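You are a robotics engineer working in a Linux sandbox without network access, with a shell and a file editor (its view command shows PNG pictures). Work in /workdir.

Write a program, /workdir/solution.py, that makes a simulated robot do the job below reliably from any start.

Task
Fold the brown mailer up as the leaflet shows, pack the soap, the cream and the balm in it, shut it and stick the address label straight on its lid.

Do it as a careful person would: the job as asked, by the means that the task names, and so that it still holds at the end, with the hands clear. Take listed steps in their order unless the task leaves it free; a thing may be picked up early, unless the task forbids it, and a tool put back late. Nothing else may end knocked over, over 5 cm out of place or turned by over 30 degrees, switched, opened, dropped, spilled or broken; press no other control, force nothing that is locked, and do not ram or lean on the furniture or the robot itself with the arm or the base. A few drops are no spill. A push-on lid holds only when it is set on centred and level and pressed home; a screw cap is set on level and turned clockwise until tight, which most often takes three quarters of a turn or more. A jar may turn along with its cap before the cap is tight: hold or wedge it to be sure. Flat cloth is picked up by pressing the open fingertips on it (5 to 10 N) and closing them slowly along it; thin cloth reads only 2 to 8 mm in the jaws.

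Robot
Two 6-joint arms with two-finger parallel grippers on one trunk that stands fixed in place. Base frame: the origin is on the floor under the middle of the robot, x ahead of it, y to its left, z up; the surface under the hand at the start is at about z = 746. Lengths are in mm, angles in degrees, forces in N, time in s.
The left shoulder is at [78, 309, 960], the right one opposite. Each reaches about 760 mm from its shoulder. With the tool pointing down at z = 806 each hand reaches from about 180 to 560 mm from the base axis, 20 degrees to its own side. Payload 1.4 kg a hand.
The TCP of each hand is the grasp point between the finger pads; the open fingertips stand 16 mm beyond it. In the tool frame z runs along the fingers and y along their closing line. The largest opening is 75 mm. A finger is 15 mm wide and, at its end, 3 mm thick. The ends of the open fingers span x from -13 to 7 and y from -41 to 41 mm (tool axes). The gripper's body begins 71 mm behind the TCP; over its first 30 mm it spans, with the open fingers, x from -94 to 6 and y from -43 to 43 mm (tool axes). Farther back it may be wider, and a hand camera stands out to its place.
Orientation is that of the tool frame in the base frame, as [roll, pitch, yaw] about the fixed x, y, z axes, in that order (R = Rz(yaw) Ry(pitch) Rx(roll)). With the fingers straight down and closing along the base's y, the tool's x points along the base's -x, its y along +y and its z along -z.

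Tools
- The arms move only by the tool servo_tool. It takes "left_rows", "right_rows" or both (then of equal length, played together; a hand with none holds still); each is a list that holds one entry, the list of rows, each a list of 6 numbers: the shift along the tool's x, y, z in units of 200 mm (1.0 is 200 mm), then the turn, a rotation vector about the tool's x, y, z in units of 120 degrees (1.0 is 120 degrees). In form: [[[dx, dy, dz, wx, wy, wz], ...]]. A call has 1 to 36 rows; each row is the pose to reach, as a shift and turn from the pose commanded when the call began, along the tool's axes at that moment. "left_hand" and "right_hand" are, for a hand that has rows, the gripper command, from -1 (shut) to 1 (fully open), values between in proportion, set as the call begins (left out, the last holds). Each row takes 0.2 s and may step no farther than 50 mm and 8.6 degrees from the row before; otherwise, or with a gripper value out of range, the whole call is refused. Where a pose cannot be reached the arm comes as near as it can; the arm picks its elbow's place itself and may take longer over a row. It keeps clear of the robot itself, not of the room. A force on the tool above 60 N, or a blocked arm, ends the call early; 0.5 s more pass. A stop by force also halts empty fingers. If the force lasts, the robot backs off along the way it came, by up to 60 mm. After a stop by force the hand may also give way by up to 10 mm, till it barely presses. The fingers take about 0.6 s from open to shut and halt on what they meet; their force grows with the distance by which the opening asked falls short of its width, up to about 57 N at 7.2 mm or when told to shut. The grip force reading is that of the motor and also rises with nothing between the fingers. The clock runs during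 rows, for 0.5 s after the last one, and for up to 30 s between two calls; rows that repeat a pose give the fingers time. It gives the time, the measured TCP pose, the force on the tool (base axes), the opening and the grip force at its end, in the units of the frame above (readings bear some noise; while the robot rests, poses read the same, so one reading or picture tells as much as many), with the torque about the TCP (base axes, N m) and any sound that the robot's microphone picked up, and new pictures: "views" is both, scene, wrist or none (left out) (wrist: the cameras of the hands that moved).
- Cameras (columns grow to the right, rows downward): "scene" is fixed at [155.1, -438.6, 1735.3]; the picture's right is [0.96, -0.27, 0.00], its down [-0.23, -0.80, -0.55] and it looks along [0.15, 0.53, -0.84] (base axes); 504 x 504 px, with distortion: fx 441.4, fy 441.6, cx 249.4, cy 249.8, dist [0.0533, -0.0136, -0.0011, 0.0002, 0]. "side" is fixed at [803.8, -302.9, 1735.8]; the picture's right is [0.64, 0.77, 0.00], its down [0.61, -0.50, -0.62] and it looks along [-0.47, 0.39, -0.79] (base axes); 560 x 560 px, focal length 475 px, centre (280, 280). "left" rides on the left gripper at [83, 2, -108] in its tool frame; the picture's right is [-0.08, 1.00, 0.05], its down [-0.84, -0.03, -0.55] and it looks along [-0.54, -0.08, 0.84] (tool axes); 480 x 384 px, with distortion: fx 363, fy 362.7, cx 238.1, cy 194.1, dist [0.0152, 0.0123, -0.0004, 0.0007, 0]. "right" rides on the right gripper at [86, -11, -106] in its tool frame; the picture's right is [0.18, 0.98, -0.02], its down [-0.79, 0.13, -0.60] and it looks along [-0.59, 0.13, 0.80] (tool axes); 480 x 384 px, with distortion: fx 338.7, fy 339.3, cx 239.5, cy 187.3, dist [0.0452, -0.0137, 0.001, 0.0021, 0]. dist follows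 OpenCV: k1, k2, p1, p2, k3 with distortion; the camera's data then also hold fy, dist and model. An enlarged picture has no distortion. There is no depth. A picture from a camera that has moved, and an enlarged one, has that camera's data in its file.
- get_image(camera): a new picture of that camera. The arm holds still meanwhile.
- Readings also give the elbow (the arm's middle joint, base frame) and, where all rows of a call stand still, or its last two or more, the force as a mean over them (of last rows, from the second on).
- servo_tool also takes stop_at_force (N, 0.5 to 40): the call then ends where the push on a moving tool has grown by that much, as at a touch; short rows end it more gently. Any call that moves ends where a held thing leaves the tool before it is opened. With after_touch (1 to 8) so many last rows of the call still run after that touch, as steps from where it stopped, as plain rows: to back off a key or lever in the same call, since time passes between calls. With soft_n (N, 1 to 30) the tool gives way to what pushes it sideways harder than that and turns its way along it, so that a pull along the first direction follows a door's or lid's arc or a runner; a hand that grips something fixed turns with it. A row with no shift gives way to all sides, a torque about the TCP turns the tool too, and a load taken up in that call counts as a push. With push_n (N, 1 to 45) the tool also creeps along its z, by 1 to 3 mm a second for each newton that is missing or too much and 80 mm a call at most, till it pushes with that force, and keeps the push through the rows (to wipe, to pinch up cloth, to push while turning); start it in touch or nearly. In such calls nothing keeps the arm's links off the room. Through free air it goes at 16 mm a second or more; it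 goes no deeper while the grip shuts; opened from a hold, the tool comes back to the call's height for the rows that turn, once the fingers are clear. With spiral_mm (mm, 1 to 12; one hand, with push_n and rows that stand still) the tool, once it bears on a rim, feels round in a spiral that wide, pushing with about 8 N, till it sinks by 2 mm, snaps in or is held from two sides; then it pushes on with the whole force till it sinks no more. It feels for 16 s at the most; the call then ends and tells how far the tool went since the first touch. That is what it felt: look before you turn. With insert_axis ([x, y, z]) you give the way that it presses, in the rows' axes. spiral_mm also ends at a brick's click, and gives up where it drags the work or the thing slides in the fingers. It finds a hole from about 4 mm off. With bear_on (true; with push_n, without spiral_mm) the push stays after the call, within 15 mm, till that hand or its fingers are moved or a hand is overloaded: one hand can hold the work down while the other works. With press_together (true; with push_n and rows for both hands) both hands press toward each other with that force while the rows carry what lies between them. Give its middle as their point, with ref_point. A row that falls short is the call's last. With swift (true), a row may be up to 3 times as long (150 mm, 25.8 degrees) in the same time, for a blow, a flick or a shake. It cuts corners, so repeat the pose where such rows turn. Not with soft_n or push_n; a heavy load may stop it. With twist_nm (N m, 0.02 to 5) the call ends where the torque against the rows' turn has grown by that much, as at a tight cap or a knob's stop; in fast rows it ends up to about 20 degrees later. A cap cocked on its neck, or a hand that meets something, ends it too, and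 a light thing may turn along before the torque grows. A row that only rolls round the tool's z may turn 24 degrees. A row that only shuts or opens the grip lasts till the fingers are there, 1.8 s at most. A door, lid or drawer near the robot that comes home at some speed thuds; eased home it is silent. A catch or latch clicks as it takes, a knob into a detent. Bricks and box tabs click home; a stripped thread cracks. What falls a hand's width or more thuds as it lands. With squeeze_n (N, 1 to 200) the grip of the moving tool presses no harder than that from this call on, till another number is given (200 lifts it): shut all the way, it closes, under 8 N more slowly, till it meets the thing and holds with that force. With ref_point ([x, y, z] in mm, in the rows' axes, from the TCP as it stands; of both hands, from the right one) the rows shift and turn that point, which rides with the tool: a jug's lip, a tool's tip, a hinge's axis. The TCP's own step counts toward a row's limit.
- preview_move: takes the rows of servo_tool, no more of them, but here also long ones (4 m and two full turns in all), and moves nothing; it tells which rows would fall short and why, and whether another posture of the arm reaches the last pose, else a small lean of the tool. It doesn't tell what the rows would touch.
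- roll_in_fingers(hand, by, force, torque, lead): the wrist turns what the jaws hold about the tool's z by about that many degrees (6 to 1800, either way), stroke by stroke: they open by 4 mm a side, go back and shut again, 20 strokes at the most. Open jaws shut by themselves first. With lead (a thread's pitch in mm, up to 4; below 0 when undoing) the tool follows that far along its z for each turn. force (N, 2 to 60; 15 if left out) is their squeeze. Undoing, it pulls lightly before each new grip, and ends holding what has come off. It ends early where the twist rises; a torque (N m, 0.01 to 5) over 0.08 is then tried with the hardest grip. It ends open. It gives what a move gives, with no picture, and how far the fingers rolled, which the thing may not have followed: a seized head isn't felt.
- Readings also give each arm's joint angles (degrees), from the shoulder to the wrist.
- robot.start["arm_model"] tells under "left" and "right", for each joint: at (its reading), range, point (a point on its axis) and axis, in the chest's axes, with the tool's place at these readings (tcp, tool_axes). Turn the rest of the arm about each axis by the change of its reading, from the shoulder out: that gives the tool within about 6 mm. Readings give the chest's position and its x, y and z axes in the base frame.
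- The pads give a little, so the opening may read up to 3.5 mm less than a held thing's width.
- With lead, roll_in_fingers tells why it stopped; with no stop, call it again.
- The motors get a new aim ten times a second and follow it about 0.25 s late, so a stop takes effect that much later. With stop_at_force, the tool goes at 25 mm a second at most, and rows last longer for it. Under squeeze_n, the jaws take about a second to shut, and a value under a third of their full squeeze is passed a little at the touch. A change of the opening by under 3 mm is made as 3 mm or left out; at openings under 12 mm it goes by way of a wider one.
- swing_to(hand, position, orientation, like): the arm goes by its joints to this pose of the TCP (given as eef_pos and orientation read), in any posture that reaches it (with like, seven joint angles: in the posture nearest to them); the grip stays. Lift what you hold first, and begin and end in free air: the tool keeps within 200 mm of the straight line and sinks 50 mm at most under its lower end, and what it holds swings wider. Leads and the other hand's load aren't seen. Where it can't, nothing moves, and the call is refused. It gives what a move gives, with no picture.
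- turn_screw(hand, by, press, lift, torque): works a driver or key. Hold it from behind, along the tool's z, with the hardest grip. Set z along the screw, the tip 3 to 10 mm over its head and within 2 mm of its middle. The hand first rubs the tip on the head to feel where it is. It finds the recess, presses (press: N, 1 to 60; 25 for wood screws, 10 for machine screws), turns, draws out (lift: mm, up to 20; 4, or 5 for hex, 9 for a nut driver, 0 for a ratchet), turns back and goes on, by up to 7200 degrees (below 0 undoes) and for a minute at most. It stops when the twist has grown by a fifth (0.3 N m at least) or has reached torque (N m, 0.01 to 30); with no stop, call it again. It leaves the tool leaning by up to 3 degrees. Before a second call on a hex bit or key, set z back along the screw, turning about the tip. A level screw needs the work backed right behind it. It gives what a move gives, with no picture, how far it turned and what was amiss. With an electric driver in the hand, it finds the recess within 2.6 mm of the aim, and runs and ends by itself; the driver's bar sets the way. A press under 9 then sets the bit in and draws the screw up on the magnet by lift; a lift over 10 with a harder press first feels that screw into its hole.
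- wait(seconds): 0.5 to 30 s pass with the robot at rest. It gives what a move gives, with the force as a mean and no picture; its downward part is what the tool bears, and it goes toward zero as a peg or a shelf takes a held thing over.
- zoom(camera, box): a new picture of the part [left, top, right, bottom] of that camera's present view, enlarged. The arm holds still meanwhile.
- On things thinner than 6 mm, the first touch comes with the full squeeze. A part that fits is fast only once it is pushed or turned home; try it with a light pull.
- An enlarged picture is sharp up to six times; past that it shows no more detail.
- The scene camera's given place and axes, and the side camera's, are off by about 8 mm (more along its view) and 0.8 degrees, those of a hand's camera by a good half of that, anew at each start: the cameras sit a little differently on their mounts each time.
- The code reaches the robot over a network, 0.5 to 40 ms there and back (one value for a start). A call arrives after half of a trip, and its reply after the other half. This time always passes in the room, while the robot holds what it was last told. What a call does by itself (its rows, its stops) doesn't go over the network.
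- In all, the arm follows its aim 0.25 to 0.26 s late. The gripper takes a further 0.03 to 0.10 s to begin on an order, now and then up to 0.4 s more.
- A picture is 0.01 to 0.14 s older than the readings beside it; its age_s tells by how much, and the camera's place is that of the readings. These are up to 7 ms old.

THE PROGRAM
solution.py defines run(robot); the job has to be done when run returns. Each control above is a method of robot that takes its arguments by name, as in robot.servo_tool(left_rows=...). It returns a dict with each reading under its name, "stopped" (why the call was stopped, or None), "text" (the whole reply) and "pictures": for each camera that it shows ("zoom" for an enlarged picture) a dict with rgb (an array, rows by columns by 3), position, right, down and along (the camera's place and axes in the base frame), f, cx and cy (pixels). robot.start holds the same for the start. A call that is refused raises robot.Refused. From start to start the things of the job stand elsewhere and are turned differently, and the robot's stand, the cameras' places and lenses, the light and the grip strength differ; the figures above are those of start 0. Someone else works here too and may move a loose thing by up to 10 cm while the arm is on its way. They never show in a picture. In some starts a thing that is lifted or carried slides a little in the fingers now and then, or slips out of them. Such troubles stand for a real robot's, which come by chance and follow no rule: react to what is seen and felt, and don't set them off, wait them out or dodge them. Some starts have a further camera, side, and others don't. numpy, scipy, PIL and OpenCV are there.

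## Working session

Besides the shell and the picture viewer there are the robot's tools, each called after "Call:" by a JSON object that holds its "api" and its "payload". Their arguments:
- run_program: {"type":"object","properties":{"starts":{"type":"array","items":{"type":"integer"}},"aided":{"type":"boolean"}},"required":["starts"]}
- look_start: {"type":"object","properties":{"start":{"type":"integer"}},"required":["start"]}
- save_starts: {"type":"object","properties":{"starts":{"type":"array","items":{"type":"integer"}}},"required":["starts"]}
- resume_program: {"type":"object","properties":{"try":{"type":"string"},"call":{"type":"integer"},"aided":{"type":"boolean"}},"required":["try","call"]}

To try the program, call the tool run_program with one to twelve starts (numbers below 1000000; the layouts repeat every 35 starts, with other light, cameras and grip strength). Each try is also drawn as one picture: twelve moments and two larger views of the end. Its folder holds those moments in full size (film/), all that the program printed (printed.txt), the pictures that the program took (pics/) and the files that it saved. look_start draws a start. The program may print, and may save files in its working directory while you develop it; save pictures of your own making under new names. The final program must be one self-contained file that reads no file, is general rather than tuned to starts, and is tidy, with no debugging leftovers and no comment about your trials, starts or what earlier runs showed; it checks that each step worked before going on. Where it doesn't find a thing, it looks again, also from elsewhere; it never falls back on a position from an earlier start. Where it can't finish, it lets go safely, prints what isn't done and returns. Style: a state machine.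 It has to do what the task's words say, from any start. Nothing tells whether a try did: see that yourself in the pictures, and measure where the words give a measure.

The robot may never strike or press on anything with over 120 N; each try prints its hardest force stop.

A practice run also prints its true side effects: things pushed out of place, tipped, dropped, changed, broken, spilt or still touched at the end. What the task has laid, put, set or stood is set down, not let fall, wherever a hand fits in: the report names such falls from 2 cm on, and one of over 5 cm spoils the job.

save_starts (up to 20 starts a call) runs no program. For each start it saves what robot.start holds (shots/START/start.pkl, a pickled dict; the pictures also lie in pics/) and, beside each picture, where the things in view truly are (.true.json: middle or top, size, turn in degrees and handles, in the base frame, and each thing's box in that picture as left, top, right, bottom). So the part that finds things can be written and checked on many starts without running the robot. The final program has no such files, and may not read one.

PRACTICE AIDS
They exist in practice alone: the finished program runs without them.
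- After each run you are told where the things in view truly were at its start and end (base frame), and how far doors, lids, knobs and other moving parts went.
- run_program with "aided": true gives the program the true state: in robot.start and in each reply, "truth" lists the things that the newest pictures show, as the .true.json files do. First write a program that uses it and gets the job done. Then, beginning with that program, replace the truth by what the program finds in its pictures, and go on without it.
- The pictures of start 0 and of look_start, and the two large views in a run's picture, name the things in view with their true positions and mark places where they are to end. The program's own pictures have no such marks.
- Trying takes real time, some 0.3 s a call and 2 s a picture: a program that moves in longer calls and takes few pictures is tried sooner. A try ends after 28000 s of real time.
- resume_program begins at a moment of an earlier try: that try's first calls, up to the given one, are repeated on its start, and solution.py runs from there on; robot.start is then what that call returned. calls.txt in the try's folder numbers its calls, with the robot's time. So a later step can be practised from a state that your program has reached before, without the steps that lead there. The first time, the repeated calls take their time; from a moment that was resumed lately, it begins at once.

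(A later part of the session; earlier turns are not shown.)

View /workdir/view/a.png

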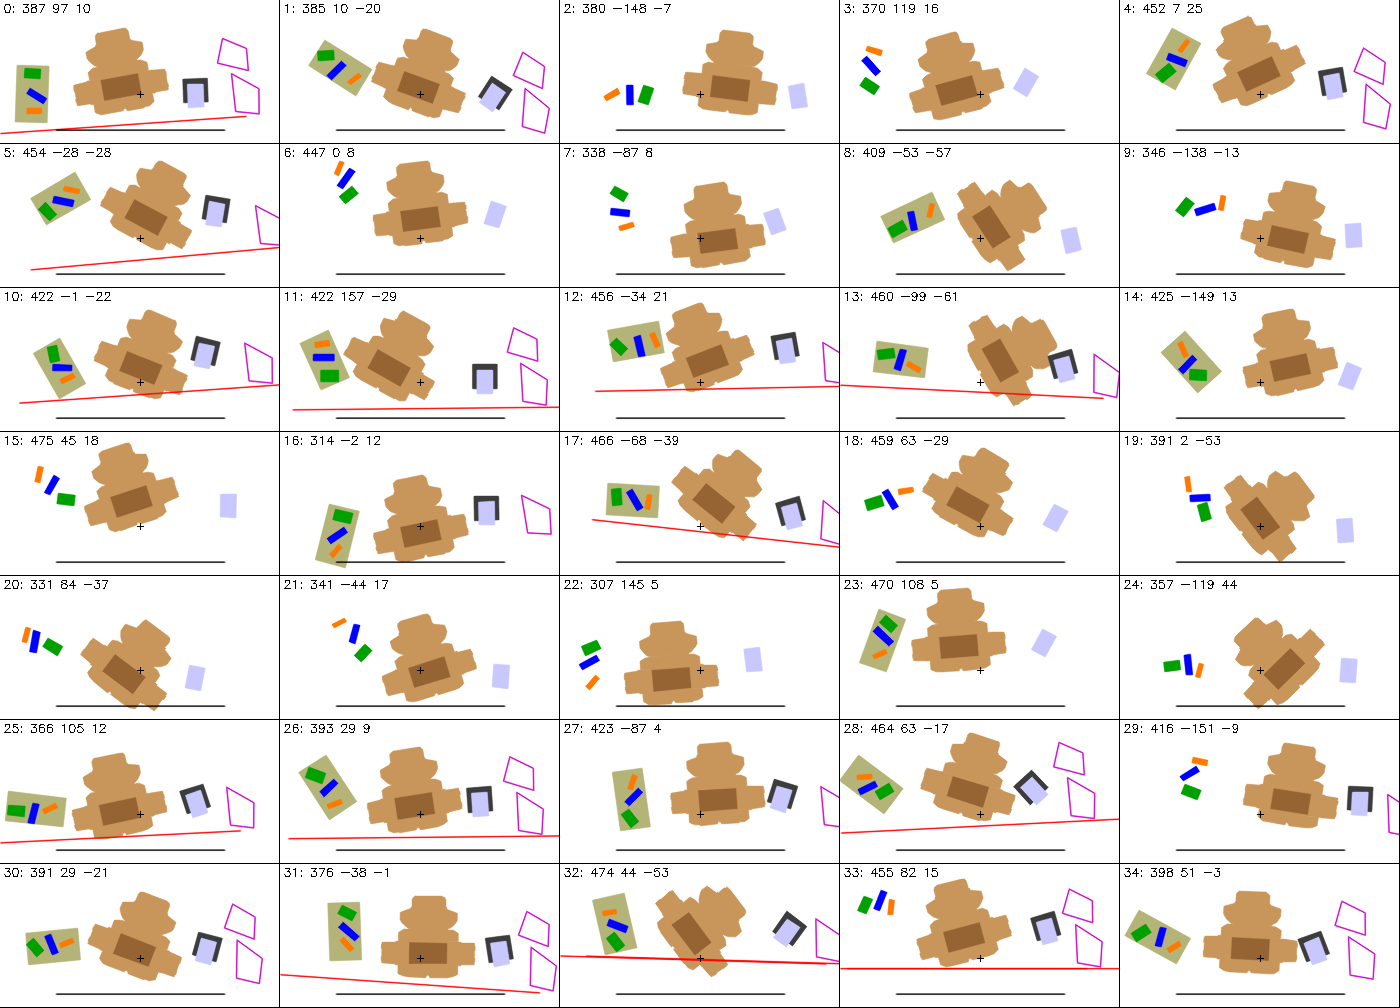

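```bash
cd /workdir && ls runs/032_start31/film; cat > tools/film.py <<'E'
"""film.py [run] i j k..: some film frames"""
import sys,glob,cv2,numpy as np
sys.path.insert(0,'/workdir/tools')
from sheet import sheet
run=sorted(glob.glob('/workdir/runs/'+sys.argv[1]+'*'))[-1]; F=sorted(glob.glob(run+'/film/*'))
ims=[cv2.imread(F[int(i)])[...,::-1] for i in sys.argv[2:]]
ims=[cv2.resize(i,None,fx=440/i.shape[1],fy=440/i.shape[1],interpolation=cv2.INTER_AREA) for i in ims]
sheet(ims,min(3,len(ims)),'/workdir/view/a.png')
E
python3 tools/film.py 032 9 10 11
```

```text
00_73s.png
01_79s.png
02_84s.png
03_90s.png
04_95s.png
05_103s.png
06_124s.png
07_132s.png
08_141s.png
09_154s.png
10_171s.png
11_174s.png
```

View /workdir/view/a.png

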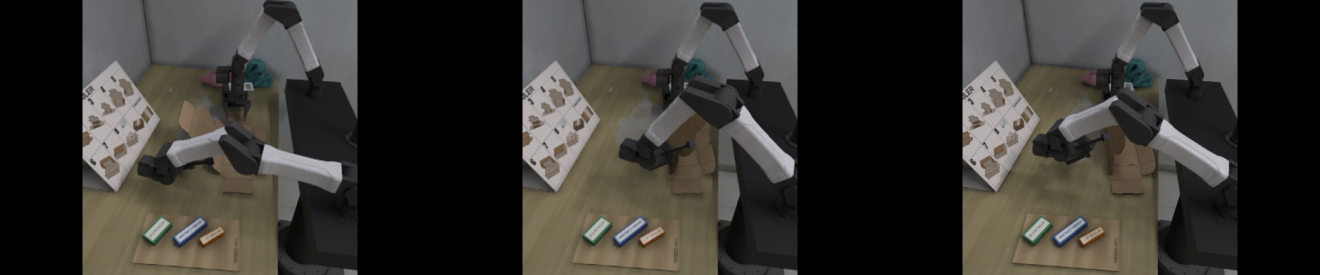

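```bash
cd /workdir && python3 - <<'E'
s=open('src/h_walls.py').read()
s=s.replace('''            for a, w in ((48, 40), (65, 20), (82, 0), (98, 0))]''','''            for a, w in ((48, 40), (65, 20), (84, 0), (103, 0), (122, 0))]''')
s=s.replace('''self.hold("right", -12, -35, 22, [{"bottom": 0, "back": a} for a in (50, 100)])''','''self.hold("right", -22, -45, 26, [{"bottom": 0, "back": a} for a in (100, 108, 116, 122)])''')
s=s.replace('''[-2 * s.normal for s in stops[1:]])''','''[-2.5 * s.normal for s in stops[1:]], 35)''')
s=s.replace('''poses[-2:0:-1] + [shifted(poses[1], 8 * stops[1].normal)], 80)''','''poses[-2:0:-1], 80)''')
s=s.replace('''        self.hold("right", 0, -152, 22, [{"back": a} for a in (100, 120, 142)] + [{"front": 142}], 70)
        self.crease("left", "back", (134, 70), 4.5, 143, "lid")''','''        self.hold("left", 0, 192, 24, [{"back": a} for a in range(70, 145, 8)], 66)
        self.crease("right", "back", (138, -30), 4.0, 143, "lid")''')
s=s.replace('''hand, opening = "left", 30
        crease = self.rim("bottom", (-DEPTH, 45), 180)''','''hand, opening = "right", 30
        crease = self.rim("bottom", (-DEPTH, -28), 180)''')
s=s.replace('''        self.hold(other(side), -8, -45 * s, 20)
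''','')
open('src/h_walls.py','w').write(s)
E
cat > exp/e11.py <<'E'
def main(robot):
    job=revive(WallFolder,robot); rig=job.rig; true_obstacles(job)
    job.raise_back(); job.angles.update(bottom=0,back=66); true_look(job); checkpoint(job,'raised')
    job.set_back(); true_look(job); checkpoint(job,'back')
    job.set_front(); true_look(job); snap(job,230); checkpoint(job,'front')
    job.fold_ears('right'); job.lift_off('left'); true_look(job); checkpoint(job,'right ears')
    job.hold('right',-8,-45,20); job.fold_ears('left'); job.lift_off('right'); job.park('left'); job.park('right'); true_look(job); snap(job,230); checkpoint(job,'ears')
E
tools/bm e11 032_start31/ck_80.pkl 31 30 | grep -v CHECK
cat > tools/nn <<'E'
#!/bin/sh
cd /workdir; tools/n 260 | grep -v "plan \|CHECK\|\] hold \|choose" | sed 's/ F \[[^]]*\]//; s/, 746\]/]/; s/ tilt0//; s/ w 0.00//; s/ [LR]*[a-z ]*=-\?[12]\b//g'; ls $(tools/last)/ | grep ck_ | tr '\n' ' '
E
chmod +x tools/nn
```

```text
  File "solution.py", line 1381, in main
    job.set_back(); true_look(job); checkpoint(job,'back')
  File "solution.py", line 1257, in set_back
    self.hold("left", 0, 192, 24, [{"back": a} for a in range(70, 145, 8)], 66)
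  File "solution.py", line 1124, in hold
    raise Failure(f"the {hand} hand has no room to hold the mailer")
sol.Failure: the left hand has no room to hold the mailer
[80 0s] plan left ['90/88/-162', '81/77/-162', '81/77/-162', '74/66/-162', '74/66/-162', '74/66/-162'] [0.7 0.7 0.6 0.4 0.3 0.3]
[83 6s] hold right -147/44/108 0.39
[91 23s] hold left -180/0/180 1.62
[91 23s] Traceback (most recent call last):
  File "solution.py", line 1357, in run
    main(robot)
  File "solution.py", line 1381, in main
    job.set_back(); true_look(job); checkpoint(job,'back')
  File "solution.py", line 1257, in set_back
    self.hold("left", 0, 192, 24, [{"back": a} for a in range(70, 145, 8)], 66)
  File "solution.py", line 1124, in hold
    raise Failure(f"the {hand} hand has no room to hold the mailer")
sol.Failure: the left hand has no room to hold the mailer
[91 23s] wall 1 cpu 3
```

```bash
cd /workdir && python3 - <<'E'
s=open('src/f_moves.py').read()
s=s.replace('''        stop = Stop(apply(self.place, (u, v, THICK)), EZ, self.angles)
''','''        if abs(v) > WIDTH:
            self.angles.update({f"{hand} {part}": 0.0 for part in ("outer", "top", "inner")})
        stop = Stop(apply(self.place, (u, v, THICK)), EZ, self.angles)
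''')
open('src/f_moves.py','w').write(s)
E
tools/bm e11 032_start31/ck_80.pkl 31 30 | grep -v CHECK
```

```text
, (138, -30), 4.0, 143, "lid")
  File "solution.py", line 1248, in crease
    self.go(hand, shifted(poses[0], 12 * stops[0].normal), 0)
  File "solution.py", line 923, in go
    path = self.route(hand, target, opening)
  File "solution.py", line 905, in route
    raise Failure(f"there is no free way for the {hand} hand")
sol.Failure: there is no free way for the right hand
[80 0s] plan left ['90/88/-162', '81/77/-162', '81/77/-162', '74/66/-162', '74/66/-162', '74/66/-162'] [0.7 0.7 0.6 0.4 0.3 0.3]
[83 6s] hold right -147/44/108 0.39
[91 23s] hold left 30/20/-150 0.00
[93 30s] plan right ['-81/77/162', '-69/55/180', '-69/55/180', '-69/55/180', '-69/55/180'] [0.9 0.4 0.3 0.3 0.3]
[93 30s] Traceback (most recent call last):
  File "solution.py", line 1359, in run
    main(robot)
  File "solution.py", line 1383, in main
    job.set_back(); true_look(job); checkpoint(job,'back')
  File "solution.py", line 1260, in set_back
    self.crease("right", "back", (138, -30), 4.0, 143, "lid")
  File "solution.py", line 1248, in crease
    self.go(hand, shifted(poses[0], 12 * stops[0].normal), 0)
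  File "solution.py", line 923, in go
    path = self.route(hand, target, opening)
  File "solution.py", line 905, in route
    raise Failure(f"there is no free way for the {hand} hand")
sol.Failure: there is no free way for the right hand
[93 30s] wall 3 cpu 6
```

```bash
cd /workdir && python3 - <<'E'
s=open('src/e_survey.py').read()
a=s.index("    def route(self"); b=s.index("    def within_reach")
s=s[:a]+'''    def exits(self, hand, pose, opening, need):
        """The pose itself, and the same drawn back along the fingers as far as that way is free."""
        line = [pose @ frame(p=(0, 0, -d)) for d in range(0, 181, 10)]
        free = np.minimum.accumulate(self.room(hand, line, opening)) >= need
        return [line[i] for i in (0, 6, 12, 18) if free[i] or not i]

    def route(self, hand, target, opening):
        """Row poses through free air to the target; it goes over or round what is in the way."""
        arm = self.arms[hand]
        start = arm.goal
        ends = np.minimum(12.0, self.room(hand, [start, target], opening) - 1.5)
        home = apply(arm.stand, arm.chain.points[0]) * vec(1, 1.15, 0) + 240 * EX
        exits = [self.exits(hand, p, opening, need) for p, need in zip((start, target), ends)]
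        detours = sorted((height + 100 * draw + 70 * (i + k), height, draw, i, k)
                         for height, draw in ((0, 0), (50, 0), (100, 0), (160, 0), (100, 0.5), (220, 0), (160, 1),
                                              (250, 0.5), (290, 0), (250, 1))
                         for i in range(len(exits[0])) for k in range(len(exits[1])))
        best = (-1e9, None)
        for _, height, draw, i, k in detours:
            over = [shifted(p, EZ * max(0, height - apply(p, TIP)[2])) for p in (exits[0][i], exits[1][k])]
            if draw:
                over[1:1] = [shifted(p, draw * (home - p[:3, 3]) * vec(1, 1, 0)) for p in over]
            stops = [start, exits[0][i], *(self.within_reach(hand, p) for p in over), exits[1][k], target]
            path = [p for a, b in zip(stops, stops[1:]) if np.abs(gap(a, b)).max() > 0.05
                    for p in self.rig.sweep(hand, a, b)] or [target]
            fine = np.array([blend(a, b, s) for a, b in zip([start] + path, path) for s in (0.25, 0.5, 0.75, 1)])
            away = [np.linalg.norm(fine[:, :3, 3] - p[:3, 3], axis=1) for p in (start, target)]
            need = np.minimum(12.0, np.min(ends[:, None] + 0.1 * np.maximum(np.array(away) - 60, 0), 0))
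            spare = (self.room(hand, fine, opening) - need).min()
            if spare > best[0]:
                best = (spare, path)
            if spare >= 0:
                break
        note("route", hand, best[0], ends) if best[0] < 0 else None  # TRACE
        if best[0] < -10:
            raise Failure(f"there is no free way for the {hand} hand")
        return best[1]

'''+s[b:]
open('src/e_survey.py','w').write(s)
E
sed -i 's/(138, -30)/(138, -50)/' src/h_walls.py
tools/bm e11 032_start31/ck_80.pkl 31 30 | grep -v CHECK
```

```text
, (138, -50), 4.0, 143, "lid")
  File "solution.py", line 1261, in crease
    self.go(hand, shifted(poses[0], 12 * stops[0].normal), 0)
  File "solution.py", line 936, in go
    path = self.route(hand, target, opening)
  File "solution.py", line 918, in route
    raise Failure(f"there is no free way for the {hand} hand")
sol.Failure: there is no free way for the right hand
[80 0s] plan left ['90/88/-162', '81/77/-162', '81/77/-162', '74/66/-162', '74/66/-162', '74/66/-162'] [0.7 0.7 0.6 0.4 0.3 0.3]
[83 6s] hold right -147/44/108 0.39
[91 23s] hold left 30/20/-150 0.00
[91 23s] route left -2.55 [-6.8 12. ]
[93 30s] plan right ['-74/66/162', '-69/55/180', '-69/55/180', '-69/55/180', '-69/55/180'] [0.9 0.4 0.3 0.3 0.3]
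[93 30s] route right -21.75 [9.9 9.7]
[93 30s] Traceback (most recent call last):
  File "solution.py", line 1372, in run
    main(robot)
  File "solution.py", line 1396, in main
    job.set_back(); true_look(job); checkpoint(job,'back')
  File "solution.py", line 1273, in set_back
    self.crease("right", "back", (138, -50), 4.0, 143, "lid")
  File "solution.py", line 1261, in crease
    self.go(hand, shifted(poses[0], 12 * stops[0].normal), 0)
  File "solution.py", line 936, in go
    path = self.route(hand, target, opening)
  File "solution.py", line 918, in route
    raise Failure(f"there is no free way for the {hand} hand")
sol.Failure: there is no free way for the right hand
[93 30s] wall 5 cpu 7
```

```bash
cd /workdir && python3 - <<'E'
s=open('src/e_survey.py').read()
a=s.index("    def exits(self"); b=s.index("    def within_reach")
s=s[:a]+'''    def route(self, hand, target, opening):
        """Row poses through free air to the target; it goes over or round what is in the way."""
        arm = self.arms[hand]
        start = arm.goal
        ends = np.minimum(12.0, self.room(hand, [start, target], opening) - 1.5)

        def spare(poses):
            away = np.array([np.linalg.norm(poses[:, :3, 3] - p[:3, 3], axis=1) for p in (start, target)])
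            need = np.minimum(12.0, np.min(ends[:, None] + 0.1 * np.maximum(away - 60, 0), 0))
            return self.room(hand, poses, opening) - need

        for height, back in ((0, 0), (50, 0), (100, 0), (0, 70), (160, 0), (130, 70), (220, 0), (200, 100), (280, 0)):
            exits = [p @ frame(p=(0, 0, -back)) for p in (start, target)]
            over = [shifted(p, EZ * max(0, height - apply(p, TIP)[2])) for p in exits]
            stops = [start, *(self.within_reach(hand, p) for p in (exits[0], *over, exits[1])), target]
            path = [p for a, b in zip(stops, stops[1:]) if np.abs(gap(a, b)).max() > 0.05
                    for p in self.rig.sweep(hand, a, b)] or [target]
            fine = np.array([blend(a, b, s) for a, b in zip([start] + path, path) for s in (0.25, 0.5, 0.75, 1)])
            if spare(fine).min() >= 0:
                return path
        corners = search_way(*arm.posture([start, target])[0], lambda q: spare(arm.poses(q)) >= 0)
        note("search", hand, corners is not None and len(corners), ends)  # TRACE
        if corners is None:
            raise Failure(f"there is no free way for the {hand} hand")
        path = [start]
        for a, b in zip(corners, corners[1:]):
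            leg = arm.poses(joint_line(a, b))
            for pose, after in zip(leg, leg[1:]):
                if steps_between(path[-1], after, 40, 7) > 1:
                    path.append(pose)
            path += [leg[-1]] * 2
        return path[1:-2] + [target]

'''+s[b:]
open('src/e_survey.py','w').write(s)
s=open('src/d_plan.py').read()
s=s.replace('''def leaning(heading''','''# How far (mm) a degree of each joint moves the hand.
LEVER = vec(8, 8, 7, 4.5, 3.5, 2)


def joint_line(a, b):
    return np.linspace(a, b, 2 + int(np.linalg.norm((b - a) * LEVER) / 7))[1:]


def search_way(start, goal, free):
    """Corners of a free way in joint space, found by growing a tree from each end."""
    random = np.random.default_rng(0)
    trees = [[(start, None)], [(goal, None)]]

    def grow(tree, aim):
        i = int(np.argmin([np.linalg.norm((aim - q) * LEVER) for q, _ in tree]))
        line = joint_line(tree[i][0], aim)
        count = 0
        for first in range(0, len(line), 12):
            if count == first:
                count += int(np.cumprod(free(line[first:first + 12])).sum())
        if count > 2 or count == len(line):
            tree.append((line[-1 if count == len(line) else count - 2], i))
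        return count == len(line)

    def branch(tree, i):
        return [] if i is None else [tree[i][0]] + branch(tree, tree[i][1])

    for turn in range(1500):
        near, far = trees[turn % 2], trees[1 - turn % 2]
        aim = near[random.integers(len(near))][0] + random.normal(size=6) * random.choice((20, 50, 110)) / LEVER
        if grow(near, aim) and grow(far, aim):
            way = branch(trees[0], -1)[::-1] + branch(trees[1], -1)[1:]
            short = [0]
            while short[-1] < len(way) - 1:
                short.append(next(k for k in range(len(way) - 1, short[-1], -1)
                                  if k == short[-1] + 1 or free(joint_line(way[short[-1]], way[k])).all()))
            return [way[k] for k in short]
    return None


def leaning(heading''')
open('src/d_plan.py','w').write(s)
s=open('src/c_rig.py').read()
s=s.replace('''    def joints(self, pose, slack=0.0):''','''    def poses(self, postures):
        foot = self.foot(self.errors)
        return np.array([foot @ self.chain.links(q + self.errors[:6])[0] for q in postures])

    def joints(self, pose, slack=0.0):''')
open('src/c_rig.py','w').write(s)
E
tools/bm e11 032_start31/ck_80.pkl 31 30 | grep -v CHECK
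```

```text
[80 0s] plan left ['90/88/-162', '81/77/-162', '81/77/-162', '74/66/-162', '74/66/-162', '74/66/-162'] [0.7 0.7 0.6 0.4 0.3 0.3]
[83 6s] hold right -147/44/108 0.39
[91 23s] hold left 30/20/-150 0.00
[93 29s] plan right ['-74/66/162', '-69/55/180', '-69/55/180', '-69/55/180', '-69/55/180'] [0.9 0.4 0.3 0.3 0.3]
[98 40s] choose right (1, 20, 0) [0.4 0.  0.  0. ]
[98 40s] search right 4 [ 3.8 12. ]
[106 58s] plan right ['-65/44/108', '-65/44/108', '-65/44/108', '-82/44/108', '-98/44/108', '-115/44/108', '-131/44/108'] [0.4 0.3 0.3 0.3 0.3 0.2 0.3]
[110 70s] plan right ['-115/44/90', '-115/44/90', '-115/44/90', '-98/44/90', '-98/44/90', '-82/44/90', '-82/44/90'] [0.5 0.3 0.3 0.3 0.3 0.3 0.3]
[117 80s] hold right -120/22/-108 0.23
[119 88s] plan left ['65/44/-108', '65/44/-108', '65/44/-108', '82/44/-108', '98/44/-108', '115/44/-108', '131/44/-108'] [0.4 0.3 0.3 0.3 0.3 0.2 0.3]
[123 96s] plan left ['169/33/-108', '148/33/-108', '127/33/-108', '106/33/-108', '98/44/-108', '98/44/-108', '98/44/-108'] [0.5 0.3 0.3 0.3 0.3 0.3 0.3]
[134 114s] wall 10 cpu 17
```

Call:
{"api": "resume_program", "payload": {"try": "032_start31", "call": 80, "aided": true}}

```text
start 31: the program ran to its end; ended at 158 s after 13 calls; force stops 0; side effects: order left side is still touched; order left inner is still touched; picture: runs/033_start31/film.png
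truly, at the start (base frame, mm): brown mailer middle [376.0, -38.0, 746.0], turned -91.0 degrees; soap middle [579.0, 367.0, 759.0], turned -118.0 degrees; brown mailer inside top [380.0, -38.0, 747.0], turned -91.0 degrees; cream middle [484.0, 358.0, 760.0], turned 49.0 degrees; balm middle [420.0, 368.0, 759.0], turned -140.0 degrees; address label middle [374.0, -398.0, 819.0], turned -81.0 degrees; label feeder middle [399.0, -394.0, 782.0], turned -81.0 degrees; teal t-shirt middle [297.0, -599.0, 781.0], its own corners (two of the hem, then the upper outer ends) [[291.0, -678.0, 746.0], [285.0, -605.0, 746.0], [393.0, -556.0, 745.0], [210.0, -647.0, 745.0]], the middle of its top edge [315.0, -516.0, 749.0], 19% lying open; brown mailer right inner wall middle [374.0, -237.0, 746.0], turned to 0.0 degrees (shut 90.0, open 0.0); brown mailer right wall top middle [374.0, -203.0, 746.0], turned to 0.0 degrees (shut 90.0, open 0.0); washcloth middle [508.0, -575.0, 766.0], its own corners [[493.0, -622.0, 747.0], [571.0, -539.0, 747.0], [474.0, -552.0, 784.0], [410.0, -638.0, 747.0]], 28% lying open; brown mailer right front ear middle [288.0, -157.0, 746.0], turned to -0.0 degrees (shut 90.0, open 0.0); brown mailer right outer wall middle [375.0, -168.0, 746.0], turned to -0.0 degrees (shut 90.0, open 0.0); order board middle [484.0, 379.0, 747.0], turned -88.0 degrees; brown mailer right back ear middle [462.0, -159.0, 746.0], turned to 0.0 degrees (shut 90.0, open 0.0); left drawer of the table middle [431.0, 290.0, 649.0], slid to 0.0 (shut 0.0, open 310.0)
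truly, at the end (base frame, mm): brown mailer middle [351.0, -27.0, 746.0], turned -73.0 degrees; soap middle [579.0, 367.0, 759.0], turned -118.0 degrees; brown mailer inside top [355.0, -26.0, 747.0], turned -73.0 degrees; cream middle [484.0, 358.0, 760.0], turned 49.0 degrees; balm middle [420.0, 368.0, 759.0], turned -140.0 degrees; address label middle [374.0, -398.0, 819.0], turned -81.0 degrees; brown mailer left inner wall middle [293.0, 164.0, 746.0], turned to 0.0 degrees (shut 90.0, open 0.0); brown mailer left wall top middle [303.0, 131.0, 746.0], turned to 0.0 degrees (shut 90.0, open 0.0); brown mailer left outer wall middle [313.0, 98.0, 746.0], turned to -0.0 degrees (shut 90.0, open 0.0); brown mailer right outer wall middle [389.0, -151.0, 746.0], turned to 0.6 degrees (shut 90.0, open 0.0); brown mailer front wall middle [270.0, -51.0, 760.0], turned to 26.7 degrees (shut 90.0, open 0.0); brown mailer right front ear middle [306.0, -166.0, 760.0], turned to 0.4 degrees (shut 90.0, open 0.0); brown mailer right wall top middle [399.0, -184.0, 747.0], turned to 0.2 degrees (shut 90.0, open 0.0); brown mailer left front ear middle [236.0, 64.0, 759.0], turned to -0.3 degrees (shut 90.0, open 0.0); brown mailer back wall middle [425.0, -4.0, 769.0], turned to 48.1 degrees (shut 90.0, open 0.0); brown mailer right back ear middle [459.0, -119.0, 768.0], turned to -1.3 degrees (shut 90.0, open 0.0)
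truly, parts that move: brown mailer right inner wall turns from 90 (shut) to 0 (open) degrees: 0 at the start, 0 to 0 on the way, -0 at the end; brown mailer right wall top turns from 90 (shut) to 0 (open) degrees: 0 at the start, 0 to 0.2 on the way, 0.2 at the end; brown mailer right front ear turns from 90 (shut) to 0 (open) degrees: -0 at the start, -0 to 1.4 on the way, 0.4 at the end; brown mailer right outer wall turns from 90 (shut) to 0 (open) degrees: -0 at the start, -0 to 4.4 on the way, 0.6 at the end; brown mailer right back ear turns from 90 (shut) to 0 (open) degrees: 0 at the start, -1.3 to 0 on the way, -1.3 at the end; left drawer of the table slides from 0 (shut) to 310 (open) mm: 0 at the start, 0 to 0 on the way, 0 at the end; right drawer of the table slides from 0 (shut) to 310 (open) mm: 0 at the start, 0 to 0 on the way, 0 at the end; brown mailer left inner wall turns from 90 (shut) to 0 (open) degrees: 0 at the start, 0 to 16.2 on the way, 0 at the end
5, in main
    job.set_back(); true_look(job); checkpoint(job,'back')
    ~~~~~~~~~~~~^^
  File "solution.py", line 1312, in set_back
    self.crease("right", "back", (138, -50), 4.0, 143, "lid")
    ~~~~~~~~~~~^^^^^^^^^^^^^^^^^^^^^^^^^^^^^^^^^^^^^^^^^^^^^^
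  File "solution.py", line 1299, in crease
    poses = self.plan(hand, stops)
  File "solution.py", line 1117, in plan
    raise Failure(f"the {hand} hand has no room for its move")
<run_path>.Failure: the right hand has no room for its move
```

```bash
cd /workdir && tools/nn; python3 tools/show.py -c 4 -s 330
```

```text
[86 140s] raised l at [12.2 80.6 75.8] err [ 0.3 2.6 -8.1] box[351, -26] yaw17 front=27 lid=3 back=95
[90 150s] let go l at [127.5 78.6 66.6] err [2.6 0.6 0.9] box[351, -27] yaw17 front=27 back=48
[91 151s] look [-20. 6. 17.] box[351, -27] yaw17 front=27 back=48
[93 158s] no room at 0 2.21 2.21
[93 158s] Traceback (most recent call last):
 File "solution.py", line 1411, in run
 main(robot)
 File "solution.py", line 1435, in main
 job.set_back(); true_look(job); checkpoint(job,'back')
 File "solution.py", line 1312, in set_back
 self.crease("right", "back", (138, -50), 4.0, 143, "lid")
 File "solution.py", line 1299, in crease
 poses = self.plan(hand, stops)
 File "solution.py", line 1117, in plan
 raise Failure(f"the {hand} hand has no room for its move")
<run_path>.Failure: the right hand has no room for its move
[93 158s] wall 48 cpu 2
ck_91.pkl /workdir/runs/033_start31 0Traceback (most recent call last):
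  File "/workdir/tools/show.py", line 14, in <module>
    print(run,len(ims)); sheet(ims,min(a.c,len(ims)),'/workdir/view/a.png')
                         ~~~~~^^^^^^^^^^^^^^^^^^^^^^^^^^^^^^^^^^^^^^^^^^^^^
  File "/workdir/tools/sheet.py", line 4, in sheet
    h=max(i.shape[0] for i in ims); w=max(i.shape[1] for i in ims)
ValueError: max() iterable argument is empty
```

```bash
cd /workdir && python3 - <<'E'
s=open('src/h_walls.py').read()
s=s.replace('''((48, 40), (65, 20), (84, 0), (103, 0), (122, 0))]''','''((44, 40), (62, 20), (80, 0), (98, 0))]''')
s=s.replace('''self.hold("right", -22, -45, 26, [{"bottom": 0, "back": a} for a in (100, 108, 116, 122)])''','''self.hold("right", -15, 25, 26, [{"bottom": 0, "back": a} for a in (90, 100)])''')
s=s.replace('''        self.hold("left", 0, 192, 24, [{"back": a} for a in range(70, 145, 8)], 66)
        self.crease("right", "back", (138, -50), 4.0, 143, "lid")''','''        self.hold("right", 0, -188, 36, [{"back": a} for a in range(70, 145, 8)], 72)
        self.crease("left", "back", (144, 72), 3.5, 146, "lid")''')
s=s.replace('''hand, opening = "right", 30
        crease = self.rim("bottom", (-DEPTH, -28), 180)''','''hand, opening = "left", 30
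        crease = self.rim("bottom", (-DEPTH, 26), 180)''')
s=s.replace("for s, a in zip(stops, steps)])\n","for s, a in zip(stops, steps)], 35)\n")
s=s.replace("for _, _, a, f in steps])","for _, _, a, f in steps], 30)")
open('src/h_walls.py','w').write(s)
E
cat > exp/e11.py <<'E'
def main(robot):
    job=revive(WallFolder,robot); rig=job.rig; true_obstacles(job)
    job.raise_back(); job.angles.update(bottom=0,back=52); true_look(job); checkpoint(job,'raised')
    job.set_back(); true_look(job); checkpoint(job,'back')
    job.set_front(); true_look(job); snap(job,230); checkpoint(job,'front')
    job.fold_ears('left'); job.lift_off('right'); true_look(job); checkpoint(job,'left ears')
    job.hold('left',-8,10,20); job.fold_ears('right'); job.lift_off('left'); job.park('right'); job.park('left'); true_look(job); snap(job,230); checkpoint(job,'ears')
E
sed -i 's/; print(traceback.format_exc()\[-500:\])//; s/note(traceback.format_exc())/note(" | ".join(l.strip() for l in traceback.format_exc().split("\\n") if l.strip(" ~^") and "File" not in l)[-420:])/' src/z_dev.py
sed -i 's/tools\/n 260/tools\/n 460/' tools/nn; sed -i 's/cut -c1-220/cut -c1-440/' tools/bm
tools/bm e11 032_start31/ck_80.pkl 31 30 | grep "hold\|wall\|choose\|Fail"
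```

```text
[83 6s] hold right -147/44/162 0.23
[91 20s] hold right -20/30/160 0.57
[98 34s] choose left (-1, 20, 0) [0.5 0.  0.  0. ]
[117 82s] hold left 148/33/162 0.34
[134 115s] wall 10 cpu 17
```

Call:
{"api": "resume_program", "payload": {"try": "032_start31", "call": 80, "aided": true}}

```text
start 31: the program ran to its end; ended at 152 s after 13 calls; force stops 0; side effects: order right side is still touched; order label feed is still touched; order left dust is still touched; order right back ear is still touched; picture: runs/034_start31/film.png
truly, at the start (base frame, mm): brown mailer middle [376.0, -38.0, 746.0], turned -91.0 degrees; soap middle [579.0, 367.0, 759.0], turned -118.0 degrees; brown mailer inside top [380.0, -38.0, 747.0], turned -91.0 degrees; cream middle [484.0, 358.0, 760.0], turned 49.0 degrees; balm middle [420.0, 368.0, 759.0], turned -140.0 degrees; address label middle [374.0, -398.0, 819.0], turned -81.0 degrees; label feeder middle [399.0, -394.0, 782.0], turned -81.0 degrees; teal t-shirt middle [297.0, -599.0, 781.0], its own corners (two of the hem, then the upper outer ends) [[291.0, -678.0, 746.0], [285.0, -605.0, 746.0], [393.0, -556.0, 745.0], [210.0, -647.0, 745.0]], the middle of its top edge [315.0, -516.0, 749.0], 19% lying open; brown mailer right inner wall middle [374.0, -237.0, 746.0], turned to 0.0 degrees (shut 90.0, open 0.0); brown mailer right wall top middle [374.0, -203.0, 746.0], turned to 0.0 degrees (shut 90.0, open 0.0); washcloth middle [508.0, -575.0, 766.0], its own corners [[493.0, -622.0, 747.0], [571.0, -539.0, 747.0], [474.0, -552.0, 784.0], [410.0, -638.0, 747.0]], 28% lying open; brown mailer right front ear middle [288.0, -157.0, 746.0], turned to -0.0 degrees (shut 90.0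, open 0.0); brown mailer right outer wall middle [375.0, -168.0, 746.0], turned to -0.0 degrees (shut 90.0, open 0.0); order board middle [484.0, 379.0, 747.0], turned -88.0 degrees; brown mailer right back ear middle [462.0, -159.0, 746.0], turned to 0.0 degrees (shut 90.0, open 0.0); left drawer of the table middle [431.0, 290.0, 649.0], slid to 0.0 (shut 0.0, open 310.0)
truly, at the end (base frame, mm): brown mailer middle [365.0, -104.0, 746.0], turned -77.0 degrees; soap middle [579.0, 367.0, 759.0], turned -118.0 degrees; brown mailer inside top [369.0, -103.0, 747.0], turned -77.0 degrees; cream middle [484.0, 358.0, 760.0], turned 49.0 degrees; balm middle [420.0, 368.0, 759.0], turned -140.0 degrees; address label middle [373.0, -413.0, 819.0], turned -86.0 degrees; brown mailer left lid wing middle [493.0, 38.0, 809.0], turned to 1.5 degrees (shut 90.0, open 0.0); brown mailer right front ear middle [311.0, -240.0, 761.0], turned to 0.9 degrees (shut 90.0, open 0.0); brown mailer right outer wall middle [394.0, -231.0, 746.0], turned to 0.0 degrees (shut 90.0, open 0.0); brown mailer right wall top middle [402.0, -265.0, 746.0], turned to 0.1 degrees (shut 90.0, open 0.0); brown mailer right inner wall middle [410.0, -298.0, 746.0], turned to 0.0 degrees (shut 90.0, open 0.0); brown mailer left back ear middle [418.0, 31.0, 762.0], turned to 1.1 degrees (shut 90.0, open 0.0); brown mailer lid middle [517.0, -69.0, 808.0], turned to 0.8 degrees (shut 90.0, open 0.0); brown mailer right back ear middle [472.0, -202.0, 761.0], turned to -2.1 degrees (shut 90.0, open 0.0); right drawer of the table middle [392.0, -309.0, 649.0], slid to 0.0 (shut 0.0, open 310.0); brown mailer tuck flap middle [586.0, -53.0, 852.0], turned to -0.0 degrees (shut 90.0, open 0.0)
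truly, parts that move: brown mailer right inner wall turns from 90 (shut) to 0 (open) degrees: 0 at the start, 0 to 0 on the way, 0 at the end; brown mailer right wall top turns from 90 (shut) to 0 (open) degrees: 0 at the start, 0 to 0.3 on the way, 0.1 at the end; brown mailer right front ear turns from 90 (shut) to 0 (open) degrees: -0 at the start, -0 to 0.9 on the way, 0.9 at the end; brown mailer right outer wall turns from 90 (shut) to 0 (open) degrees: -0 at the start, -0 to 2.4 on the way, 0 at the end; brown mailer right back ear turns from 90 (shut) to 0 (open) degrees: 0 at the start, -2.4 to 0 on the way, -2.1 at the end; left drawer of the table slides from 0 (shut) to 310 (open) mm: 0 at the start, 0 to 0 on the way, 0 at the end; brown mailer front wall turns from 90 (shut) to 0 (open) degrees: 21.8 at the start, 21.8 to 28.4 on the way, 28.4 at the end; brown mailer left inner wall turns from 90 (shut) to 0 (open) degrees: 4.5 at the start, 4.5 to 4.5 on the way, 4.5 at the end
```

```bash
cd /workdir && tools/nn; python3 tools/show.py -c 4 -s 330
```

```text
[85 132s] !! {'right hand out of reach, approached as far as the arm can': "row 2 (row 2: the arm would meet the robot's body; short by 22.0 mm and 4.0 degrees)"}
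[86 136s] raised l at [65.1 85.8 94.5] err [14.4 7.8 -0.6] box[380, -26, 772] yaw-4 tilt27 front=28 back=63 Linner=4
[90 146s] !! {'right hand out of reach, approached as far as the arm can': "row 1 (row 1: the arm would meet the robot's body; short by 16.0 mm and 0.0 degrees)"}
[90 146s] let go l at [130.6 78.5 59.7] err [ 1.4 0.5 -1.1] box[375, -32] yaw-1 Llid wing=6 front=28 back=46
[91 147s] look [ 4. 1. -1.] box[375, -32] yaw-1 Llid wing=6 front=28 back=46
[93 152s] search left 3 [ -2. -555.1]
[93 152s] ) | self.crease("left", "back", (144, 72), 3.5, 146, "lid") | self.go(hand, shifted(poses[0], 12 * stops[0].normal), 0) | if self.rig.play({hand: path}, None if grip is None else {hand: grip}): | args = {h + "_rows": [self.arms[h].rows(p[part], pushes[h][part])] for h, p in paths.items()} | raise Failure(f"the {self.hand} hand cannot reach its next pose") | <run_path>.Failure: the left hand cannot reach its next pose
[93 152s] wall 52 cpu 6
ck_91.pkl /workdir/runs/034_start31 0Traceback (most recent call last):
  File "/workdir/tools/show.py", line 14, in <module>
    print(run,len(ims)); sheet(ims,min(a.c,len(ims)),'/workdir/view/a.png')
                         ~~~~~^^^^^^^^^^^^^^^^^^^^^^^^^^^^^^^^^^^^^^^^^^^^^
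  File "/workdir/tools/sheet.py", line 4, in sheet
    h=max(i.shape[0] for i in ims); w=max(i.shape[1] for i in ims)
ValueError: max() iterable argument is empty
```

```bash
cd /workdir && cat > exp/e12.py <<'E'
def main(robot):
    job=revive(WallFolder,robot); rig=job.rig; rng=np.random.default_rng(1); out=[]
    def probe(h,poses,kind):
        arm=job.arms[h]; back=inv(arm.aim)
        rows=[[float(v) for v in np.r_[d[:3,3]/200,logrot(d[:3,:3])/120]] for d in (back@arm.chain.links(arm.joints(p))[0] for p in poses)]
        try: r=robot.preview_move(**{h+'_rows':[rows]})
        except robot.Refused as e: r={'text':str(e)}
        out.append((kind,h,np.array(poses),r['text'],job.arms[other(h)].pose,job.arms[other(h)].opening))
    def family(h,kind,a,b,n):
        k=0
        while k<n:
            R=leaning(rng.uniform(0,360),rng.uniform(0,55),rng.uniform(0,360)); A,B=a(),None; B=b(A)
            poses=[tip_pose(p,R) for p in np.linspace(A,B,30)]
            m=job.arms[h].chain.margin(job.arms[h].posture(poses)[0]); room=job.room(h,poses,card=False,floor=-200)
            if m.min()<8 or room[0]<45 or room.min()>0: continue
            lead=rig.sweep(h,job.arms[h].goal,shifted(poses[0],100*EZ)); lead=[lead[int(i)] for i in np.linspace(0,len(lead)-1,5)]
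            probe(h,lead+poses,kind); k+=1
    family('right','plate',lambda:vec(rng.uniform(330,430),rng.uniform(-250,50),rng.uniform(5,70)),lambda A:A-150*EX,30)
    for R in (leaning(0,0,180),leaning(70,55,190),leaning(150,25,100)):
        job.go('left',tip_pose((400,80,60),R),0)
        family('right','hand',lambda:vec(rng.uniform(330,450),rng.uniform(-200,-50),rng.uniform(5,70)),lambda A:A+150*EY,12)
    pickle.dump(out,open('probe.pkl','wb')); note(out[0][3][:900])
E
python3 tools/build.py exp/e12.py runs/006_start31/ck_59.pkl
```

```text
(no output)
```

Call:
{"api": "resume_program", "payload": {"try": "006_start31", "call": 59}}

```text
start 31: the simulator could not run this start; take another
```

```bash
cd /workdir && tools/n 1000
```

```text
grep: /workdir/runs/035_start31/notes.txt: No such file or directory
```

```bash
cd /workdir && ls -la runs/035_start31; cat runs/035_start31/printed.txt | tail; tail -3 runs/035_start31/calls.txt; df -h /workdir | tail -1
```

```text
total 104
drwxr-xr-x  3 agent agent  4096 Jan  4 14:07 .
drwxr-xr-x 37 agent agent  4096 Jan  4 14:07 ..
drwxr-xr-x  2 agent agent  4096 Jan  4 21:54 .link
-rw-r--r--  1 agent agent     0 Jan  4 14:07 printed.txt
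-rw-r--r--  1 agent agent 92197 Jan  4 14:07 solution.py
/dev/vda        252G  1.9G   80G   3% /tail: cannot open 'runs/035_start31/calls.txt' for reading: No such file or directory
```

```bash
cd /workdir
ps aux --sort=-%cpu | head -4 | cut -c1-150
python3 - <<'E'
s=open('src/z_dev.py').read()
s=s.replace('''    t = time.time()
    try:
''','''    t = time.time()
    import signal
    def bark(*a): raise RuntimeError('watchdog')
    signal.signal(signal.SIGVTALRM, bark); signal.setitimer(signal.ITIMER_VIRTUAL, 900, 5)
    signal.signal(signal.SIGALRM, bark); signal.setitimer(signal.ITIMER_REAL, 3600, 5)
    try:
''')
open('src/z_dev.py','w').write(s)
s=open('tools/mock.py').read()
s=s.replace("    def wait(s","    def preview_move(s,**k): print('p',end='',flush=True); return dict(text='')\n    def wait(s")
open('tools/mock.py','w').write(s)
E
sed -i 's/&& python3 tools\/mock.py/\&\& timeout 200 python3 tools\/mock.py/' tools/bm
python3 tools/build.py exp/e12.py runs/006_start31/ck_59.pkl; timeout 40 python3 tools/mock.py 31; echo " rc $?"
```

```text
USER       PID %CPU %MEM    VSZ   RSS TTY      STAT START   TIME COMMAND
root         1  0.2  0.3  65536 13028 ?        S<Ll 12:10   1:13 /process_api --firecracker-init --addr 0.0.0.0:2024 --max-ws-buffer-size 32768 --bloc
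root        15  0.1  0.0      0     0 ?        I    12:10   0:57 [rcu_preempt]
 rc 124
```

```bash
cd /workdir && sed -i 's/ITIMER_VIRTUAL, 900, 5/ITIMER_VIRTUAL, 120 if "MOCK" in globals() else 900, 5/' src/z_dev.py && python3 tools/build.py exp/e12.py runs/006_start31/ck_59.pkl && sed -i 's/120 if "MOCK"/10 if "MOCK"/' solution.py && timeout 40 python3 tools/mock.py 31; grep -n "while" src/*.py | grep -v '"""'
```

```text
[59 0s] ',lambda:vec(rng.uniform(330,430),rng.uniform(-250,50),rng.uniform(5,70)),lambda A:A-150*EX,30) | m=job.arms[h].chain.margin(job.arms[h].posture(poses)[0]); room=job.room(h,poses,card=False,floor=-200) | sphere_gap(centres, radii, theirs, their_radii) - 8) | return (np.sqrt(np.maximum(d2, 0)) - (ra[:, None] + rb).astype(np.float32)).min((-1, -2)) | def bark(*a): raise RuntimeError('watchdog') | RuntimeError: watchdog
[59 0s] wall 12 cpu 13

src/c_rig.py:271:        while True:
src/d_plan.py:94:            while short[-1] < len(way) - 1:
```

```bash
cd /workdir && python3 - <<'E'
s=open('src/c_rig.py').read()
s=s.replace("""        while True:
            path = [tip_pose(pa""","""        for _ in range(30):
            path = [tip_pose(pa""").replace("""                return path
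            n += 1 + n // 10
""","""                break
            n += 1 + n // 10
        return path
""")
open('src/c_rig.py','w').write(s)
E
cat > tools/t10.py <<'E'
from ctx import *
g,job=ctx('006_start31/ck_59.pkl'); globals().update(g)
print(job.obstacles.keys(), job.boxes()[0])
rng=np.random.default_rng(1); h='right'
for i in range(12):
    R=leaning(rng.uniform(0,360),rng.uniform(0,55),rng.uniform(0,360)); A=vec(rng.uniform(330,430),rng.uniform(-250,50),rng.uniform(5,70))
    poses=[tip_pose(p,R) for p in np.linspace(A,A-150*EX,30)]
    m=job.arms[h].chain.margin(job.arms[h].posture(poses)[0]); room=job.room(h,poses,card=False,floor=-200)
    print(m.min().round(),room[0].round(),room.min().round())
E
cd tools; timeout 60 python3 t10.py
```

```text
dict_keys([]) (array([[  1. ,  -0. ,   0. ,  56. ],
       [  0. ,   1. ,   0. ,   4.2],
       [  0. ,   0. ,   1. , 100.4],
       [  0. ,   0. ,   0. ,   1. ]]), array([112., 424.,  30.]))
-62.0 -176.0 -370.0
45.0 36.0 11.0
-20.0 36.0 -118.0
25.0 36.0 5.0
-2.0 -15.0 -15.0
40.0 36.0 36.0
1.0 4.0 4.0
32.0 36.0 -18.0
-92.0 -554.0 -554.0
23.0 36.0 15.0
28.0 36.0 21.0
16.0 36.0 36.0
```

```bash
cd /workdir && sed -i 's/        while k<n:/        for _ in range(1500):\n            if k>=n: break/; s/room\[0\]<45/room[0]<33/' exp/e12.py && tools/bm e12 006_start31/ck_59.pkl
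```

```text
pppppppppppppppppppppppppppppppppppppppppppppppppppppppppppppppppp[62 9s] 
[62 9s] wall 5 cpu 6
```

Call:
{"api": "resume_program", "payload": {"try": "006_start31", "call": 59}}

```text
start 31: the program ran to its end; ended at 91 s after 69 calls; force stops 0; side effects: none; picture: runs/036_start31/film.png
truly, at the start (base frame, mm): brown mailer middle [376.0, -38.0, 746.0], turned -91.0 degrees; soap middle [579.0, 367.0, 759.0], turned -118.0 degrees; brown mailer inside top [380.0, -38.0, 747.0], turned -91.0 degrees; cream middle [484.0, 358.0, 760.0], turned 49.0 degrees; balm middle [420.0, 368.0, 759.0], turned -140.0 degrees; address label middle [374.0, -398.0, 819.0], turned -81.0 degrees; label feeder middle [399.0, -394.0, 782.0], turned -81.0 degrees; teal t-shirt middle [297.0, -599.0, 781.0], its own corners (two of the hem, then the upper outer ends) [[291.0, -678.0, 746.0], [285.0, -605.0, 746.0], [393.0, -556.0, 745.0], [210.0, -647.0, 745.0]], the middle of its top edge [315.0, -516.0, 749.0], 19% lying open; brown mailer right inner wall middle [374.0, -237.0, 746.0], turned to 0.0 degrees (shut 90.0, open 0.0); brown mailer right wall top middle [374.0, -203.0, 746.0], turned to 0.0 degrees (shut 90.0, open 0.0); washcloth middle [508.0, -575.0, 766.0], its own corners [[493.0, -622.0, 747.0], [571.0, -539.0, 747.0], [474.0, -552.0, 784.0], [410.0, -638.0, 747.0]], 28% lying open; brown mailer right front ear middle [288.0, -157.0, 746.0], turned to -0.0 degrees (shut 90.0, open 0.0); brown mailer right outer wall middle [375.0, -168.0, 746.0], turned to -0.0 degrees (shut 90.0, open 0.0); order board middle [484.0, 379.0, 747.0], turned -88.0 degrees; brown mailer right back ear middle [462.0, -159.0, 746.0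], turned to 0.0 degrees (shut 90.0, open 0.0); left drawer of the table middle [431.0, 290.0, 649.0], slid to 0.0 (shut 0.0, open 310.0)
truly, at the end (base frame, mm): brown mailer middle [376.0, -38.0, 746.0], turned -91.0 degrees; soap middle [579.0, 367.0, 759.0], turned -118.0 degrees; brown mailer inside top [380.0, -38.0, 747.0], turned -91.0 degrees; cream middle [484.0, 358.0, 760.0], turned 49.0 degrees; balm middle [420.0, 368.0, 759.0], turned -140.0 degrees; address label middle [374.0, -398.0, 819.0], turned -81.0 degrees; brown mailer left outer wall middle [378.0, 92.0, 746.0], turned to -0.0 degrees (shut 90.0, open 0.0); brown mailer left wall top middle [378.0, 127.0, 746.0], turned to 0.0 degrees (shut 90.0, open 0.0); brown mailer left back ear middle [464.0, 81.0, 746.0], turned to 0.0 degrees (shut 90.0, open 0.0); brown mailer left inner wall middle [379.0, 161.0, 746.0], turned to 0.0 degrees (shut 90.0, open 0.0); brown mailer left front ear middle [291.0, 83.0, 746.0], turned to -0.0 degrees (shut 90.0, open 0.0); brown mailer back wall middle [465.0, -39.0, 746.0], turned to -0.0 degrees (shut 90.0, open 0.0); brown mailer left lid wing middle [553.0, 70.0, 746.0], turned to 0.0 degrees (shut 90.0, open 0.0); brown mailer front wall middle [289.0, -37.0, 746.0], turned to 0.0 degrees (shut 90.0, open 0.0); brown mailer lid middle [551.0, -40.0, 746.0], turned to -0.0 degrees (shut 90.0, open 0.0); label feeder middle [399.0, -394.0, 782.0], turned -81.0 degrees
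truly, parts that move: brown mailer right inner wall turns from 90 (shut) to 0 (open) degrees: 0 at the start, 0 to 0 on the way, 0 at the end; brown mailer right wall top turns from 90 (shut) to 0 (open) degrees: 0 at the start, 0 to 0 on the way, 0 at the end; brown mailer right front ear turns from 90 (shut) to 0 (open) degrees: -0 at the start, -0 to -0 on the way, -0 at the end; brown mailer right outer wall turns from 90 (shut) to 0 (open) degrees: -0 at the start, -0 to -0 on the way, -0 at the end; brown mailer right back ear turns from 90 (shut) to 0 (open) degrees: 0 at the start, 0 to 0 on the way, 0 at the end; left drawer of the table slides from 0 (shut) to 310 (open) mm: 0 at the start, 0 to 0 on the way, 0 at the end; brown mailer left inner wall turns from 90 (shut) to 0 (open) degrees: 0 at the start, 0 to 0 on the way, 0 at the end; brown mailer left outer wall turns from 90 (shut) to 0 (open) degrees: -0 at the start, -0 to -0 on the way, -0 at the end
```

```bash
cd /workdir && tools/n 1000
```

```text
[62 90s] right hand would fall short: row 35 (row 35: the arm would meet the robot's body; short by 7.0 mm and 0.0 degrees; no clear posture reaches the last pose from here; it does with the tool turned by [-8.0, 13.0, 1.0] degrees about the base axes)
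[62 90s] wall 27 cpu 7
```

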